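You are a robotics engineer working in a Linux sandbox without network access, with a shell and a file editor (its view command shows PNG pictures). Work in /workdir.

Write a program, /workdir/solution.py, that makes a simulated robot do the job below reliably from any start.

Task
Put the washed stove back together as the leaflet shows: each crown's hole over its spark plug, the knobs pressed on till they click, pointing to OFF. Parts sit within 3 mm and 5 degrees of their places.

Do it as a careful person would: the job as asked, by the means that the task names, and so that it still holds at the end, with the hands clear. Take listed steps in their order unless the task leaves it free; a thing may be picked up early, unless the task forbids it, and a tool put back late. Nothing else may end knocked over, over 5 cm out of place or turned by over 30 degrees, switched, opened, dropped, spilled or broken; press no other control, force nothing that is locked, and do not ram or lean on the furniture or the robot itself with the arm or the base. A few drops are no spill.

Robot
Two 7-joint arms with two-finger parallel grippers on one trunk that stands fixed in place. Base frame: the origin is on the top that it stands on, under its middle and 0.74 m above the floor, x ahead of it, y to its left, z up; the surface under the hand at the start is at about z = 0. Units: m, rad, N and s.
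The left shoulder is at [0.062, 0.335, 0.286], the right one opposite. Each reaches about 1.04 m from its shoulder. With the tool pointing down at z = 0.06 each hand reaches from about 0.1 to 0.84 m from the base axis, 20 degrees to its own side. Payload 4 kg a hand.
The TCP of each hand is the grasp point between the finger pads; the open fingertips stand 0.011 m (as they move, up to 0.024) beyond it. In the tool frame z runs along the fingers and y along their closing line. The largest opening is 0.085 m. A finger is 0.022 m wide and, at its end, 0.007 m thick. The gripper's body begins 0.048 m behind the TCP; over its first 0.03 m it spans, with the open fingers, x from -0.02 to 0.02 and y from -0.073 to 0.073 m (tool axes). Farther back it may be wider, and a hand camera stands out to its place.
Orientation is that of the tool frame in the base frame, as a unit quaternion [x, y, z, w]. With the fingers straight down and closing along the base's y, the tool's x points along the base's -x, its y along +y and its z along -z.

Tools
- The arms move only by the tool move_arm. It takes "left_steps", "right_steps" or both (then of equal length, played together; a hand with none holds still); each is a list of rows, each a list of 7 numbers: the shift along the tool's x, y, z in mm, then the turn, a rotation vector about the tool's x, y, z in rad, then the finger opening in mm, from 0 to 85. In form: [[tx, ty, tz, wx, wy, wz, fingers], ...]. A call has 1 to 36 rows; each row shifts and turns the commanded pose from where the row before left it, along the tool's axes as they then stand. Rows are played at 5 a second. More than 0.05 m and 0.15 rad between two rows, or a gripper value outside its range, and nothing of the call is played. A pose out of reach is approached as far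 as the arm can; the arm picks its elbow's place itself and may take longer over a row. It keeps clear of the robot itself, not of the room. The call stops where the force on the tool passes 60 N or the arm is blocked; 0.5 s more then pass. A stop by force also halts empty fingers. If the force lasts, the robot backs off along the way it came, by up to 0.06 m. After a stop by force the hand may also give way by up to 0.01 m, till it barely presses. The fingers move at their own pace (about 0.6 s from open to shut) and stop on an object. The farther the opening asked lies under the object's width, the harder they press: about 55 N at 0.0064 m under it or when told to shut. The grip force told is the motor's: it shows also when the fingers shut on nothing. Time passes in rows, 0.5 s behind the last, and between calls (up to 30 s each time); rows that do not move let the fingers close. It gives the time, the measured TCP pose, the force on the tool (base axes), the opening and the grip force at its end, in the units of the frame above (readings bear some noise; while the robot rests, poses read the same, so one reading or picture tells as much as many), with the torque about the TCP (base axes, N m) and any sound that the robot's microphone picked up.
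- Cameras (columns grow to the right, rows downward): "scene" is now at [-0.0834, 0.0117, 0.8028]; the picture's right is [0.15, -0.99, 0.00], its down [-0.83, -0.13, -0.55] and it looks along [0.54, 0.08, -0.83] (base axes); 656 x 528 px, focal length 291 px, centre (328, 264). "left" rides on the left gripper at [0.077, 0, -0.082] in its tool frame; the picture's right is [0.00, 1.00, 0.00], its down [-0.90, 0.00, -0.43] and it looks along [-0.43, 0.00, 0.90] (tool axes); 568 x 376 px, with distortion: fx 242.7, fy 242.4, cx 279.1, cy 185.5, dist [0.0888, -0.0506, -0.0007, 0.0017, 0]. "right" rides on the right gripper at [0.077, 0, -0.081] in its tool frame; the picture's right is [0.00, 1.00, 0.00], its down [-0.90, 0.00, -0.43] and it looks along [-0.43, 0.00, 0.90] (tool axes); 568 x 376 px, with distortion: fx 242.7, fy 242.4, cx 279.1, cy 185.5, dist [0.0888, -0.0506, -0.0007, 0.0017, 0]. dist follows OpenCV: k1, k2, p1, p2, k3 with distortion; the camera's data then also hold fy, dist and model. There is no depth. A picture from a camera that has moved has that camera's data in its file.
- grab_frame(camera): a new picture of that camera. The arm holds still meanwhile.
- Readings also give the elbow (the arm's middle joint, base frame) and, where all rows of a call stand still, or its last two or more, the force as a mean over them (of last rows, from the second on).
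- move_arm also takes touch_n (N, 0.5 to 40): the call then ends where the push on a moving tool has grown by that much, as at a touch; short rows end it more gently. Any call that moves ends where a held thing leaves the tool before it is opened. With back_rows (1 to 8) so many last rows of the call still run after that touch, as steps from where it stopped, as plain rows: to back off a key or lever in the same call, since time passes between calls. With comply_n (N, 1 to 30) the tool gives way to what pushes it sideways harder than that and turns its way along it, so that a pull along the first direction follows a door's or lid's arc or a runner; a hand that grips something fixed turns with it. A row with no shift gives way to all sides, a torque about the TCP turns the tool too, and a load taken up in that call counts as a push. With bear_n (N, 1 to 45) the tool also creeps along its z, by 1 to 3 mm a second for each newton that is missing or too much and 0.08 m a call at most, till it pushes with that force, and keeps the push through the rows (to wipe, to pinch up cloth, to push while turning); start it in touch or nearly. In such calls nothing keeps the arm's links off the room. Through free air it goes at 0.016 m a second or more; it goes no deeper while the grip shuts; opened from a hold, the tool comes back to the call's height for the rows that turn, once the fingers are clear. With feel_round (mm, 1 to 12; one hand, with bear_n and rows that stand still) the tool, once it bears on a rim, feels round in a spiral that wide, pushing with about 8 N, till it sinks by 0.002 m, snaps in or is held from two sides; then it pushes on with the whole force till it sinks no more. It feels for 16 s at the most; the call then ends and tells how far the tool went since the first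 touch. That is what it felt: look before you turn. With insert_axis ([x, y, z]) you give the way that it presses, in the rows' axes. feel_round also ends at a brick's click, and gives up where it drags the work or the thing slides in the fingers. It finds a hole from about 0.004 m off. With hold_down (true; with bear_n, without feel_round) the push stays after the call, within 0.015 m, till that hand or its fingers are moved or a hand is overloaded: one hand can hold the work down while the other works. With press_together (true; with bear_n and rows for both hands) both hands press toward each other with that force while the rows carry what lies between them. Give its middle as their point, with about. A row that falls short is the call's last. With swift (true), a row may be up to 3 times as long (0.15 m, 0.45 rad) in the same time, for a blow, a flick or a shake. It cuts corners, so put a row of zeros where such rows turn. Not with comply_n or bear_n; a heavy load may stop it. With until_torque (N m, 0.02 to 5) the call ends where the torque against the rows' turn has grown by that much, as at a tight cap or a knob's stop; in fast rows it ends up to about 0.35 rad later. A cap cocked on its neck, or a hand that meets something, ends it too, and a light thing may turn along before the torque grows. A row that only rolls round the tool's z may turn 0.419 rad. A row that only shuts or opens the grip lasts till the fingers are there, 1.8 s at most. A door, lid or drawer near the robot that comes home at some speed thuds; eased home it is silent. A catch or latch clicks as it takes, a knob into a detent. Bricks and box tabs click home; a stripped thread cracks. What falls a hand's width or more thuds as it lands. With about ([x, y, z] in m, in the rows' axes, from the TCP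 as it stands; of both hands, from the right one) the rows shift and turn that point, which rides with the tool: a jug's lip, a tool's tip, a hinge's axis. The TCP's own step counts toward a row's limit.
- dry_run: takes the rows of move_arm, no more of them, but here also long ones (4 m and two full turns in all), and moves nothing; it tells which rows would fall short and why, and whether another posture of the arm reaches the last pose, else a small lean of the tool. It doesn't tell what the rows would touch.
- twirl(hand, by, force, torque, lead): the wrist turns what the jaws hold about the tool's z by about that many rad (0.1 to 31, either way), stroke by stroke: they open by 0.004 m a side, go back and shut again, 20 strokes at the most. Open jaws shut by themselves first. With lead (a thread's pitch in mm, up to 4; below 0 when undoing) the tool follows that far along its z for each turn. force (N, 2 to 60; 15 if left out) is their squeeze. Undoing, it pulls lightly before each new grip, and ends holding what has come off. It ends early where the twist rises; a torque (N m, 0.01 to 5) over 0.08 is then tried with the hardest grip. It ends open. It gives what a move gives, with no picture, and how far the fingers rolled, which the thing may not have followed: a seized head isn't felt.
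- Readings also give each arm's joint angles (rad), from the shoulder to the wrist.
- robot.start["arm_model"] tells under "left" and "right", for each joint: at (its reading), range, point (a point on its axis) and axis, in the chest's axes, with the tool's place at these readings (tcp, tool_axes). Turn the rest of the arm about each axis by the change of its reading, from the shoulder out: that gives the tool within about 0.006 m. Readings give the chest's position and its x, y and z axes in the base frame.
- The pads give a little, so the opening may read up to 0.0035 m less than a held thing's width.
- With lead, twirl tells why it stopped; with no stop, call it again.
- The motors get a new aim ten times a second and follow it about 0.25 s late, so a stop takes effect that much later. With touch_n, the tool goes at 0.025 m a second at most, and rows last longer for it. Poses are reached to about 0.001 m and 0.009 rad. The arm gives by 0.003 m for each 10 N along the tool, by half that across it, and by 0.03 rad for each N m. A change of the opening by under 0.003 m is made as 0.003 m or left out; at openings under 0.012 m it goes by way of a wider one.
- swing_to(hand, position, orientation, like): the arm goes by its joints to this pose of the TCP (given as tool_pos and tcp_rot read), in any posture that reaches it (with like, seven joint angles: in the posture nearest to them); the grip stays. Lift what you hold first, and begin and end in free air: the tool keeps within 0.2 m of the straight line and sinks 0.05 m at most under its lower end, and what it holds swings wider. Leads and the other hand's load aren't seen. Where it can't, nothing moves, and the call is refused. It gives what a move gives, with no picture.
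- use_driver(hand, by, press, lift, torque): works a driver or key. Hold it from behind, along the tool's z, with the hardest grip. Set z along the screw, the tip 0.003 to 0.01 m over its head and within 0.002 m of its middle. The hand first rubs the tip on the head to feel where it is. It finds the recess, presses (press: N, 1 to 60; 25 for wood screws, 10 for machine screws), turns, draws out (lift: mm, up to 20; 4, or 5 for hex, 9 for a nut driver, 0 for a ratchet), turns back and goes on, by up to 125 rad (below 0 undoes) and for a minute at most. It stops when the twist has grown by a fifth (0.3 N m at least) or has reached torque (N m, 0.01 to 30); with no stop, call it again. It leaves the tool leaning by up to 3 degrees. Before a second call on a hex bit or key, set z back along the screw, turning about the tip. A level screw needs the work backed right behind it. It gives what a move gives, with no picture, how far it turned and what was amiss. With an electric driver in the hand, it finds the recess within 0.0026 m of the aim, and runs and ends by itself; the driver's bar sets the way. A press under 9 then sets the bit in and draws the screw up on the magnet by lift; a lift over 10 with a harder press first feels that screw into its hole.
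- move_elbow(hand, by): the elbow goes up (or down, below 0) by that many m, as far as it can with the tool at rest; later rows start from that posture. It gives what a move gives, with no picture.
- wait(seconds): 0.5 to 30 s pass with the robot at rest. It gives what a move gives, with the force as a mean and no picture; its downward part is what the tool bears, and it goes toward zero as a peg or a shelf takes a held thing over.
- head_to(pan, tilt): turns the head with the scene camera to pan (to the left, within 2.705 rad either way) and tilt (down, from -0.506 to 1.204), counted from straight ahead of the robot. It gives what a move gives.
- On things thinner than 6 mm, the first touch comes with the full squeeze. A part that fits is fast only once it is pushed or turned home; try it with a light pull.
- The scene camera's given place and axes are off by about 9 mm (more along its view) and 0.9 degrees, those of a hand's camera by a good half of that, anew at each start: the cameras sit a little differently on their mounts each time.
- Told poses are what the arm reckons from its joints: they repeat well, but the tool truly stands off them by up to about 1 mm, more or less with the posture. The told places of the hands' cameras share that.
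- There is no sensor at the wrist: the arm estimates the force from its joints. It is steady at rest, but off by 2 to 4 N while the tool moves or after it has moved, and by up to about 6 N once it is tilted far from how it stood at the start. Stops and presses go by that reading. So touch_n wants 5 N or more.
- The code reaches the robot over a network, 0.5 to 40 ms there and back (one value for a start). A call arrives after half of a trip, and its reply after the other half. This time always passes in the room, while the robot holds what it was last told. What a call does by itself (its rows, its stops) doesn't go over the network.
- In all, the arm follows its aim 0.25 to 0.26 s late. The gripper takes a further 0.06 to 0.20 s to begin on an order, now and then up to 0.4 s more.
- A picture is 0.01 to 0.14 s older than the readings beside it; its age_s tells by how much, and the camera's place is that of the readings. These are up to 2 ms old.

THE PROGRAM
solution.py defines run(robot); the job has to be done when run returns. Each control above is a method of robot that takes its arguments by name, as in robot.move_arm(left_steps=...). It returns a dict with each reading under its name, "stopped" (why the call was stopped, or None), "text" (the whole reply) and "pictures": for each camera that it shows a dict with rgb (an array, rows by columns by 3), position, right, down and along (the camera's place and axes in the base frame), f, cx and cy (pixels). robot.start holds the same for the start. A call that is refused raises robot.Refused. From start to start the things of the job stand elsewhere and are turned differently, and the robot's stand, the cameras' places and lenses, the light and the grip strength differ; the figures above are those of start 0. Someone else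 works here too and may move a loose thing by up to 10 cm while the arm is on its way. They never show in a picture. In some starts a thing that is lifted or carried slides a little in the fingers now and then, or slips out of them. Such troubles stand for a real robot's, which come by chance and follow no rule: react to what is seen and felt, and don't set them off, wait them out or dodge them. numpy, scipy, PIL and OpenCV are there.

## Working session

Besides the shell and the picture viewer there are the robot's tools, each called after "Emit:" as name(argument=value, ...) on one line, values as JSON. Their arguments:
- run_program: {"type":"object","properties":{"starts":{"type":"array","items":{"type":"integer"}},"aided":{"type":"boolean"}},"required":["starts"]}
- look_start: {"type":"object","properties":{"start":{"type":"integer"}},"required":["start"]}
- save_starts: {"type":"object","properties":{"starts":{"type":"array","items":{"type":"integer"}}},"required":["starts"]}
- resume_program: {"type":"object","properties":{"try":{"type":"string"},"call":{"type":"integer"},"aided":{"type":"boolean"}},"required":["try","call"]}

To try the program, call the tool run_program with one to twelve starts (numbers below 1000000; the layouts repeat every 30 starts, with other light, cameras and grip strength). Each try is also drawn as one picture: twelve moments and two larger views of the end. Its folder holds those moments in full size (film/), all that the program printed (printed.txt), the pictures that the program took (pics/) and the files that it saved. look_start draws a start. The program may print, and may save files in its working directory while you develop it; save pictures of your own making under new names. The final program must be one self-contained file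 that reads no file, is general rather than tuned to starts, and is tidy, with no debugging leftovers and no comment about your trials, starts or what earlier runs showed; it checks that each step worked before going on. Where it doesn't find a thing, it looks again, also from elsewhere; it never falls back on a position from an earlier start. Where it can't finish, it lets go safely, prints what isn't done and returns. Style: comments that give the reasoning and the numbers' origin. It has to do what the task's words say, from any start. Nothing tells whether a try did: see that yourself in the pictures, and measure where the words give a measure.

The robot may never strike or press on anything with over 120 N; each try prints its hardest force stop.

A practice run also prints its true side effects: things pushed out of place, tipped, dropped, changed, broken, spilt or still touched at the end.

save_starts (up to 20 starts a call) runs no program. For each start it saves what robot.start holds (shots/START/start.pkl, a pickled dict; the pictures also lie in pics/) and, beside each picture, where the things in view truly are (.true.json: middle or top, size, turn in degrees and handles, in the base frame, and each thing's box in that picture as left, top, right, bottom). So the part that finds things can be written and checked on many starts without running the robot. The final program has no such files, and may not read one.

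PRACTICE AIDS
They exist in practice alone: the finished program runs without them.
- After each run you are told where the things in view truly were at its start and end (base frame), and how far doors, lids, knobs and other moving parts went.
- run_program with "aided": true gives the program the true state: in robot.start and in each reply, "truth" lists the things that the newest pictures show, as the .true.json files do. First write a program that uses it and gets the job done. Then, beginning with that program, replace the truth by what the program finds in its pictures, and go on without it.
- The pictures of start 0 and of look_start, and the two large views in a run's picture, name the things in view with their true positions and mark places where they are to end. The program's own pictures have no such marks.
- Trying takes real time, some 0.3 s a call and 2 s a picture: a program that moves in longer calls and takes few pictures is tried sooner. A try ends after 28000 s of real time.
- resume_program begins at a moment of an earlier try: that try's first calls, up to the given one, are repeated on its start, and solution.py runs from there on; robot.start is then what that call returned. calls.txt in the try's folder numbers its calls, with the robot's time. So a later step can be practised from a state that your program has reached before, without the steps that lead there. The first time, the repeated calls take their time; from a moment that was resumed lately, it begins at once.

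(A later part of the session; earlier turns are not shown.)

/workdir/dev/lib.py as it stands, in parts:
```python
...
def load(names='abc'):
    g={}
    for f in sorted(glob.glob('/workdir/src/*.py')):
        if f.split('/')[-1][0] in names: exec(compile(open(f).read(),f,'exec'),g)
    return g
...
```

```bash
cd /workdir; cat dev/p1.py dev/e3.py; head -60 tab.txt; ls runs/* | head -50
```

```text
import numpy as np, cv2, pickle
from scipy.spatial.transform import Rotation as Rot
DOWN=np.array([[-1.,0,0],[0,1,0],[0,0,-1]])
def rot(v): return Rot.from_rotvec(v).as_matrix()
def Rz(a): return rot([0,0,a])
def log(R): return Rot.from_matrix(R).as_rotvec()
def wrap(a,p=2*np.pi): return (a+p/2)%p-p/2
def tip(w): return 0.011+0.056*(np.sqrt(1-((w/2-0.0055)/0.056)**2)-0.751)
class Arm:
    def __init__(s,robot,h):
        s.r=robot; s.h=h; s.side=1 if h=='left' else -1; s.last=robot.start; s.g=85; s.yaw=0.; s.sync()
    def read(s): return np.array(s.last[s.h+'_tool_pos']),Rot.from_quat(s.last[s.h+'_tcp_rot']).as_matrix()
    def sync(s):
        s.p,R=s.read(); M=R@DOWN.T; ax=np.cross([0,0,1],M[:,2]); s.lean=ax/max(np.linalg.norm(ax),1e-9)*np.arccos(min(1,M[2,2]))
        Y=rot(-s.lean)@M; s.yaw+=wrap(np.arctan2(Y[1,0],Y[0,0])-s.yaw)
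    def go(s,p,yaw=None,lean=None,step=0.04,turn=0.14,g=None,still=0,say='',**k):
        p=np.array(p,float); yaw=s.yaw if yaw is None else yaw; lean=s.lean if lean is None else np.array(lean,float)
        if g is not None: s.g=g
        n=max(1,int(np.ceil(max(np.linalg.norm(p-s.p)/step,(abs(yaw-s.yaw)+np.linalg.norm(lean-s.lean))/turn))))
        rows=[]; pc=s.p; Rc=rot(s.lean)@Rz(s.yaw)@DOWN
        for i in range(1,n+1):
            f=i/n; q=s.p+f*(p-s.p); R=rot(s.lean+f*(lean-s.lean))@Rz(s.yaw+f*(yaw-s.yaw))@DOWN
            rows.append([*map(float,Rc.T@(q-pc)*1000),*map(float,log(Rc.T@R)),s.g]); pc,Rc=q,R
        rows+=[[0]*6+[s.g]]*still
        s.p,s.yaw,s.lean=p,yaw,lean
        for i in range(0,len(rows),36):
            s.last=s.r.move_arm(**{s.h+'_steps':rows[i:i+36]},**k)
            if s.last['stopped']: break
        q,Q=s.read(); e=q-p; ea=log(Q@Rc.T); L=s.last
        extra=[l for l in L['text'].split('\n') if not l.startswith(('t:','left_','right_','chest','head','left joints','right joints'))]
        print(f"{say:10s}{s.h[0]} t{L['t']} at",(q*1000).round(1),'yaw',round(np.degrees(yaw)),'err',(e*1000).round(1),np.degrees(ea).round(1),'F',L[s.h+'_contact_force'],'w',L[s.h+'_gripper_width'],'q',np.round(L[s.h+'_joint angles'],1).tolist(),extra or '')
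        if L['stopped'] or np.linalg.norm(e)>0.004 or np.linalg.norm(ea)>0.03: s.sync()
    def up(s,dz,**k): s.go(s.p+[0,0,dz],**k)
    def pic(s): return s.r.grab_frame(camera=s.h)
    def near(s,yaw,period,centre=None):
        c=s.side*np.pi if centre is None else centre
        return c+wrap(yaw-c,period)
def run(robot):
    A={h:Arm(robot,h) for h in ('left','right')}
    T={}
    for t in robot.start['truth']: T.setdefault(t['name'],[]).append(t)
    st=T['table stove'][0]; sy=np.radians(st['yaw']+90); RS=Rz(sy); O=np.array([*st['centre'][:2],0.0645])+RS@[0.0311,-0.0127,0]
    B={'L':0.132,'S':0,'M':-0.121}
    def park(a): a.go([0.36,a.side*0.36,0.25],a.side*np.pi,[0,0,0],g=85)
    def job(a,name,grip,gy,w,wopen,dest,dy,sink=0.004,clear=0.018,press=None):
        """grip: fingertip point; dest: fingertip point when seated"""
        print('=====',name)
        tz=np.array([0,0,tip(w)]); g=grip+tz; d=dest+tz
        a.go([*g[:2],0.19],gy,[0,0,0],g=wopen); a.go(g+[0,0,0.04],still=1); a.pic()
        a.go(g,step=0.01,touch_n=8,say='down'); a.go(a.p,g=0,still=2,say='shut'); a.pic()
        a.up(0.03,step=0.01,still=1,say='lift'); a.pic(); a.go([*g[:2],0.19]); a.go([*d[:2],0.19],dy,still=1); a.pic()
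        a.go(d+[0,0,0.045],still=1,say='hover'); a.pic(); a.go(d+[0,0,clear],step=0.01,still=1); a.pic()
        a.go(d-[0,0,sink],step=0.0015,touch_n=8,say='set'); print('   above seat',round((a.read()[0]-d)[2]*1000,1)); a.pic()
        if press:
            a.go(a.p,still=10,bear_n=press,say='press'); print('   above seat',round((a.read()[0]-d)[2]*1000,1)); a.sync(); a.pic()
        a.go(a.p,g=wopen,still=1,say='open'); a.up(0.05,step=0.02,still=1); a.pic(); a.go([*a.p[:2],0.19],still=1); r=a.pic()
        for t in r['truth']:
            if t['name']==name: print('   TRUTH',((np.array(t['centre'])-O)@RS*1000).round(1),t['yaw']-np.degrees(sy),t['tilt'],t['foot_top_z'])
    def at(k,z,x=0): return O+RS@[x,B[k],z]
    def c(t,z): return np.array([*t['centre'][:2],t['foot_top_z'][0]+z])
    L,R=A['left'],A['right']; park(R)
    t=T['large stove crown'][0]; d=wrap(sy+np.radians(-50-t['yaw'])); y=np.pi-d/2
    job(L,t['name'],c(t,0.028),y,0.027,45,at('L',0.007+0.028),y+d); park(L)
    for k,n,pl,w in (('S','small',40,0.047),('M','medium',-20,0.055)):
        t=T[n+' stove crown'][0]; d=wrap(sy+np.radians(pl-t['yaw'])); y=-np.pi-d/2
        job(R,t['name'],c(t,0.008),y,w,w*1000+14,at(k,0.007+0.008),y+d)
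    park(R)
    t=T['stove ring'][0]; e=np.array([0,-0.043,0])
    job(L,t['name'],c(t,0.0)+e,np.pi,0.02,30,at('L',0.028)+e,np.pi,0.008)
    t=T['centre stove cap'][0]; job(L,t['name'],c(t,-0.002),np.pi,0.033,47,at('L',0.042),np.pi,0.008); park(L)
    for k,n,z,w in (('S','small',0.026,0.054),('M','medium',0.028,0.06)):
        t=T[n+' stove cap'][0]; job(R,t['name'],c(t,-0.002),-np.pi,w,w*1000+14,at(k,z),-np.pi,0.008)
    for a,k,n,r in ((R,'S','small',0.034),(R,'M','medium',0.04),(L,'L','large',0.048)):
        if a is L: park(R)
        t=T[n+' trivet'][0]; y=a.near(np.radians(t['yaw']+45),np.pi/2); y2=y+wrap(sy+np.pi/4-y,np.pi/2)
        job(a,t['name'],np.array([*t['centre'][:2],t['centre'][2]+0.029-0.016])-Rz(y)@[r,0,0],y,0.007,30,at(k,0.042)-Rz(y2)@[r,0,0],y2,0.006,0.012)
    ks=sorted(T['stove knob'],key=lambda t:-t['centre'][1])
    for a,k,t in zip((L,R,R),'LSM',ks):
        if k=='S': park(L)
        y=a.near(np.radians(t['yaw']+90),np.pi); d=wrap(sy-np.radians(t['yaw']+90))
        job(a,t['name'],c(t,0.010),y,0.012,30,at(k,0.012,-0.128),y+d,0.002,0.02,30)
    park(R)
== table stove 40
0 [0.365, 0.093, 0.045] [0.41, 0.276, 0.09] -89.0 0 [0.0, 0.09] 
1 [0.377, 0.092, 0.045] [0.41, 0.276, 0.09] -89.0 0 [0.0, 0.09] 
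2 [0.374, 0.191, 0.045] [0.41, 0.276, 0.09] -89.0 0 [0.0, 0.09] 
3 [0.371, 0.095, 0.045] [0.41, 0.276, 0.09] -87.0 0 [0.0, 0.09] 
4 [0.386, 0.08, 0.045] [0.41, 0.276, 0.09] -90.0 0 [0.0, 0.09] 
5 [0.351, 0.097, 0.045] [0.41, 0.276, 0.09] -88.0 0 [0.0, 0.09] 
6 [0.356, 0.088, 0.045] [0.41, 0.276, 0.09] -93.0 0 [0.0, 0.09] 
7 [0.311, 0.093, 0.045] [0.41, 0.276, 0.09] -94.0 0 [0.0, 0.09] 
8 [0.358, 0.092, 0.045] [0.41, 0.276, 0.09] -93.0 0 [0.0, 0.09] 
9 [0.367, 0.087, 0.045] [0.41, 0.276, 0.09] -91.0 0 [0.0, 0.09] 
10 [0.32, 0.147, 0.045] [0.41, 0.276, 0.09] -89.0 0 [0.0, 0.09] 
11 [0.35, 0.091, 0.045] [0.41, 0.276, 0.09] -89.0 0 [0.0, 0.09] 
12 [0.374, 0.149, 0.045] [0.41, 0.276, 0.09] -90.0 0 [0.0, 0.09] 
13 [0.375, 0.09, 0.045] [0.41, 0.276, 0.09] -90.0 0 [0.0, 0.09] 
14 [0.381, 0.084, 0.045] [0.41, 0.276, 0.09] -91.0 0 [0.0, 0.09] 
15 [0.356, 0.097, 0.045] [0.41, 0.276, 0.09] -93.0 0 [0.0, 0.09] 
16 [0.369, 0.093, 0.045] [0.41, 0.276, 0.09] -89.0 0 [0.0, 0.09] 
17 [0.275, 0.14, 0.045] [0.41, 0.276, 0.09] -90.0 0 [0.0, 0.09] 
18 [0.325, 0.148, 0.045] [0.41, 0.276, 0.09] -91.0 0 [0.0, 0.09] 
19 [0.322, 0.139, 0.045] [0.41, 0.276, 0.09] -90.0 0 [0.0, 0.09] 
20 [0.324, 0.189, 0.045] [0.41, 0.276, 0.09] -87.0 0 [0.0, 0.09] 
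21 [0.367, 0.094, 0.045] [0.41, 0.276, 0.09] -90.0 0 [0.0, 0.09] 
22 [0.284, 0.085, 0.045] [0.41, 0.276, 0.09] -89.0 0 [0.0, 0.09] 
23 [0.369, 0.092, 0.045] [0.41, 0.276, 0.09] -86.0 0 [0.0, 0.09] 
24 [0.305, 0.146, 0.045] [0.41, 0.276, 0.09] -88.0 0 [0.0, 0.09] 
25 [0.375, 0.084, 0.045] [0.41, 0.276, 0.09] -90.0 0 [0.0, 0.09] 
26 [0.351, 0.085, 0.045] [0.41, 0.276, 0.09] -87.0 0 [0.0, 0.09] 
27 [0.308, 0.135, 0.045] [0.41, 0.276, 0.09] -92.0 0 [0.0, 0.09] 
28 [0.308, 0.131, 0.045] [0.41, 0.276, 0.09] -90.0 0 [0.0, 0.09] 
29 [0.375, 0.04, 0.045] [0.41, 0.276, 0.09] -90.0 0 [0.0, 0.09] 
30 [0.365, 0.093, 0.045] [0.41, 0.276, 0.09] -89.0 0 [0.0, 0.09] 
31 [0.377, 0.092, 0.045] [0.41, 0.276, 0.09] -89.0 0 [0.0, 0.09] 
32 [0.374, 0.191, 0.045] [0.41, 0.276, 0.09] -89.0 0 [0.0, 0.09] 
33 [0.371, 0.095, 0.045] [0.41, 0.276, 0.09] -87.0 0 [0.0, 0.09] 
34 [0.386, 0.08, 0.045] [0.41, 0.276, 0.09] -90.0 0 [0.0, 0.09] 
35 [0.351, 0.097, 0.045] [0.41, 0.276, 0.09] -88.0 0 [0.0, 0.09] 
36 [0.356, 0.088, 0.045] [0.41, 0.276, 0.09] -93.0 0 [0.0, 0.09] 
37 [0.311, 0.093, 0.045] [0.41, 0.276, 0.09] -94.0 0 [0.0, 0.09] 
38 [0.358, 0.092, 0.045] [0.41, 0.276, 0.09] -93.0 0 [0.0, 0.09] 
39 [0.367, 0.087, 0.045] [0.41, 0.276, 0.09] -91.0 0 [0.0, 0.09] 
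== stove ring 40
0 [0.288, 0.547, 0.019] [0.106, 0.106, 0.008] -94.0 0 [0.015, 0.023] 
1 [0.285, 0.516, 0.019] [0.106, 0.106, 0.008] -90.0 0 [0.015, 0.023] 
2 [0.294, 0.617, 0.019] [0.106, 0.106, 0.008] -86.0 0 [0.015, 0.023] 
3 [0.285, 0.516, 0.019] [0.106, 0.106, 0.008] -90.0 0 [0.015, 0.023] 
4 [0.296, 0.527, 0.019] [0.106, 0.106, 0.008] -92.0 0 [0.015, 0.023] 
5 [0.291, 0.526, 0.019] [0.106, 0.106, 0.008] -92.0 0 [0.015, 0.023] 
6 [0.269, 0.519, 0.019] [0.106, 0.106, 0.008] -82.0 0 [0.015, 0.023] 
7 [0.225, 0.517, 0.019] [0.106, 0.106, 0.008] -88.0 0 [0.015, 0.023] 
8 [0.29, 0.532, 0.019] [0.106, 0.106, 0.008] -88.0 0 [0.015, 0.023] 
9 [0.284, 0.523, 0.019] [0.106, 0.106, 0.008] -93.0 0 [0.015, 0.023] 
10 [0.23, 0.572, 0.019] [0.106, 0.106, 0.008] -89.0 0 [0.015, 0.023] 
11 [0.296, 0.533, 0.019] [0.106, 0.106, 0.008] -89.0 0 [0.015, 0.023] 
12 [0.289, 0.588, 0.019] [0.106, 0.106, 0.008] -91.0 0 [0.015, 0.023] 
13 [0.289, 0.535, 0.019] [0.106, 0.106, 0.008] -93.0 0 [0.015, 0.023] 
14 [0.279, 0.543, 0.019] [0.106, 0.106, 0.008] -90.0 0 [0.015, 0.023] 
15 [0.285, 0.521, 0.019] [0.106, 0.106, 0.008] -88.0 0 [0.015, 0.023] 
16 [0.309, 0.542, 0.019] [0.106, 0.106, 0.008] -94.0 0 [0.015, 0.023] 
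17 [0.191, 0.579, 0.019] [0.106, 0.106, 0.008] -92.0 0 [0.015, 0.023] 
runs/002_start1:
pics

runs/004_start0:
calls.txt
film
film.png
pics
printed.txt
solution.py

runs/005_start0:
calls.txt
film
film.png
pics
printed.txt
solution.py

runs/006_start0:
calls.txt
film
film.png
pics
printed.txt
solution.py
```

View /workdir/start0/pics/000_scene.png

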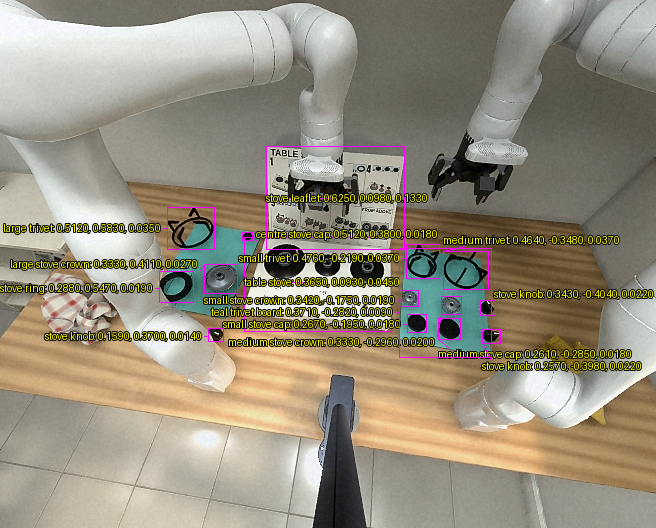

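View /workdir/runs/006_start0/film.png

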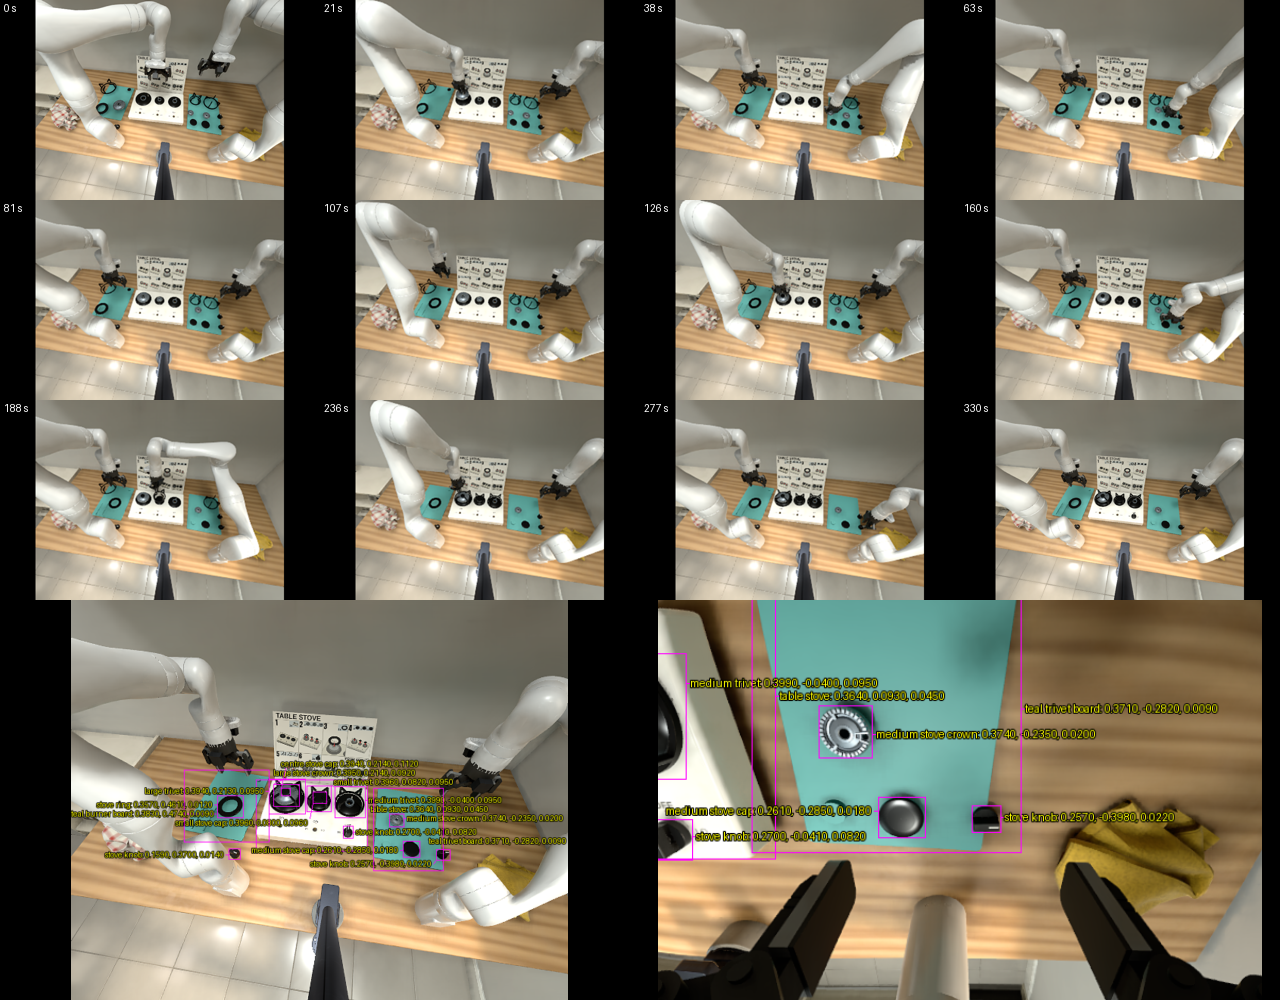

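```bash
cd /workdir; cat tab.py; grep '==' tab.txt; cat shots/0/pics/000_scene.true.json | head -c 3500; python3 - <<'E'
import pickle
d=pickle.load(open('/workdir/shots/0/start.pkl','rb'))
print(d.keys()); print(d['arm_model'])
E
```

```text
import json,glob,collections
T=collections.defaultdict(list)
for s in range(40):
    seen={}
    for c in ['scene','left','right']:
        d=json.load(open(f'shots/{s}/pics/000_{c}.true.json'))
        for t in d['things']:
            seen[(t['name'],tuple(t['centre']))]=t
    for k,t in seen.items(): T[t['name']].append((s,t))
for n,l in T.items():
    print('==',n,len(l))
    for s,t in l:
        if s<30 or n=='table stove': print(s,t['centre'],t['size'],t['yaw'],t['tilt'],t['foot_top_z'],{k:v for k,v in t.items() if k not in('name','centre','size','yaw','tilt','foot_top_z','box')} or '')
== table stove 40
== stove ring 40
== large stove crown 40
== centre stove cap 40
== large trivet 40
== small stove crown 40
== small stove cap 40
== small trivet 40
== medium stove crown 40
== medium stove cap 40
== medium trivet 40
== stove knob 114
== stove leaflet 40
== teal trivet board 40
== teal burner board 2
{"time_s": 0.0, "things": [{"name": "table stove", "centre": [0.365, 0.093, 0.045], "size": [0.41, 0.276, 0.09], "yaw": -89.0, "tilt": 0, "foot_top_z": [0.0, 0.09], "box": [244, 237, 391, 331]}, {"name": "stove ring", "centre": [0.288, 0.547, 0.019], "size": [0.106, 0.106, 0.008], "yaw": -94.0, "tilt": 0, "foot_top_z": [0.015, 0.023], "box": [159, 271, 193, 302]}, {"name": "large stove crown", "centre": [0.333, 0.411, 0.027], "size": [0.1, 0.1, 0.038], "yaw": -19.0, "tilt": 0, "foot_top_z": [0.008, 0.046], "box": [204, 264, 237, 293]}, {"name": "centre stove cap", "centre": [0.512, 0.38, 0.018], "size": [0.033, 0.033, 0.006], "yaw":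 -94.0, "tilt": 0, "foot_top_z": [0.015, 0.022], "box": [242, 232, 252, 240]}, {"name": "large trivet", "centre": [0.512, 0.583, 0.035], "size": [0.146, 0.146, 0.058], "yaw": -42.0, "tilt": 5, "foot_top_z": [-0.001, 0.071], "box": [167, 207, 214, 249]}, {"name": "small stove crown", "centre": [0.342, -0.175, 0.019], "size": [0.047, 0.047, 0.022], "yaw": 62.0, "tilt": 0, "foot_top_z": [0.008, 0.03], "box": [401, 290, 418, 306]}, {"name": "small stove cap", "centre": [0.267, -0.195, 0.018], "size": [0.054, 0.054, 0.006], "yaw": -94.0, "tilt": 0, "foot_top_z": [0.015, 0.022], "box": [407, 314, 426, 332]}, {"name": "small trivet", "centre": [0.476, -0.219, 0.037], "size": [0.096, 0.096, 0.058], "yaw": -109.0, "tilt": 0, "foot_top_z": [0.008, 0.066], "box": [406, 244, 439, 278]}, {"name": "medium stove crown", "centre": [0.333, -0.296, 0.02], "size": [0.055, 0.055, 0.024], "yaw": -97.0, "tilt": 0, "foot_top_z": [0.008, 0.032], "box": [441, 296, 461, 314]}, {"name": "medium stove cap", "centre": [0.261, -0.285, 0.018], "size": [0.06, 0.06, 0.006], "yaw": -94.0, "tilt": 0, "foot_top_z": [0.015, 0.022], "box": [438, 318, 460, 339]}, {"name": "medium trivet", "centre": [0.464, -0.348, 0.037], "size": [0.12, 0.12, 0.058], "yaw": -74.0, "tilt": 0, "foot_top_z": [0.008, 0.066], "box": [443, 251, 488, 289]}, {"name": "stove knob", "centre": [0.159, 0.37, 0.014], "size": [0.036, 0.036, 0.027], "yaw": 164.0, "tilt": 0, "foot_top_z": [0.0, 0.027], "box": [208, 328, 223, 341]}, {"name": "stove knob", "centre": [0.343, -0.404, 0.022], "size": [0.036, 0.036, 0.027], "yaw": -67.0, "tilt": 0, "foot_top_z": [0.008, 0.035], "box": [480, 300, 495, 315]}, {"name": "stove knob", "centre": [0.257, -0.398, 0.022], "size": [0.036, 0.036, 0.027], "yaw": -178.0, "tilt": 0, "foot_top_z": [0.008, 0.035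], "box": [482, 329, 500, 343]}, {"name": "stove leaflet", "centre": [0.625, 0.098, 0.133], "size": [0.42, 0.193, 0.265], "yaw": -89.0, "tilt": 0, "foot_top_z": [0.0, 0.265], "box": [266, 146, 404, 249]}, {"name": "teal trivet board", "centre": [0.371, -0.282, 0.009], "size": [0.25, 0.33, 0.017], "yaw": -94.0, "tilt": 0, "foot_top_z": [0.0, 0.017], "box": [399, 248, 491, 357]}]}dict_keys(['stopped', 'text', 't', 'left_tool_pos', 'left_tcp_rot', 'left_contact_force', 'left_wrist_torque', 'left_gripper_width', 'left_finger_force', 'left_joint angles', 'left_elbow', 'right_tool_pos', 'right_tcp_rot', 'right_contact_force', 'right_wrist_torque', 'right_gripper_width', 'right_finger_force', 'right_joint angles', 'right_elbow', 'chest position', 'chest axes', 'head pan, tilt', 'pictures', 'arm_model'])
{'left': {'at': [0.40177, 0.21764, -0.34208, 1.52088, 0.07156, 1.41476, 2.3918], 'range': [[-3.05433, 3.05433], [-2.19911, 2.19911], [-3.05433, 3.05433], [0.03491, 2.53073], [-3.05433, 3.05433], [-2.04204, 2.04204], [-3.05433, 3.05433]], 'point': [[0.06, 0.33, -0.1283], [0.0621, 0.3349, 0.0], [0.1064, 0.3231, 0.2055], [0.1439, 0.3006, 0.4113], [0.2906, 0.1558, 0.3796], [0.3673, 0.0846, 0.3633], [0.3671, 0.0841, 0.1958]], 'axis': [[0.0, 0.0, -1.0], [0.3911, 0.9204, 0.0], [0.1987, -0.0844, 0.9764], [0.6698, 0.739, -0.0724], [0.7245, -0.6718, -0.1544], [0.6798, 0.7334, -0.0018], [-0.0005, -0.0019, -1.0]], 'slides': [False, False, False, False, False, False, False], 'tcp': [0.367, 0.0838, 0.0538], 'tool_axes': [[-1.0, -0.0024, 0.0005], [-0.0024, 1.0, -0.0019], [-0.0005, -0.0019, -1.0]]}, 'right': {'at': [-0.5407, 0.37472, -1.27898, 1.47829, 0.35832, 1.5509, 2.41641], 'range': [[-3.05433, 3.05433], [-2.19911, 2.19911], [-3.05433, 3.05433], [0.03491, 2.53073], [-3.05433, 3.05433], [-2.04204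, 2.04204], [-3.05433, 3.05433]], 'point': [[0.06, -0.33, -0.1283], [0.0572, -0.3346, 0.0], [0.12, -0.3797, 0.1958], [0.1821, -0.4149, 0.3938], [0.3342, -0.2722, 0.3921], [0.4133, -0.2018, 0.3901], [0.4133, -0.2016, 0.2227]], 'axis': [[0.0, 0.0, 1.0], [0.5147, 0.8574, 0.0], [-0.3139, 0.1884, -0.9306], [-0.616, 0.7054, 0.3506], [-0.7484, -0.663, 0.0189], [-0.6631, 0.7485, 0.0001], [-0.0007, -0.0007, 1.0]], 'slides': [False, False, False, False, False, False, False], 'tcp': [0.4134, -0.2015, 0.0806], 'tool_axes': [[-1.0, 0.0002, -0.0007], [0.0002, 1.0, 0.0007], [0.0007, 0.0007, -1.0]]}}
```

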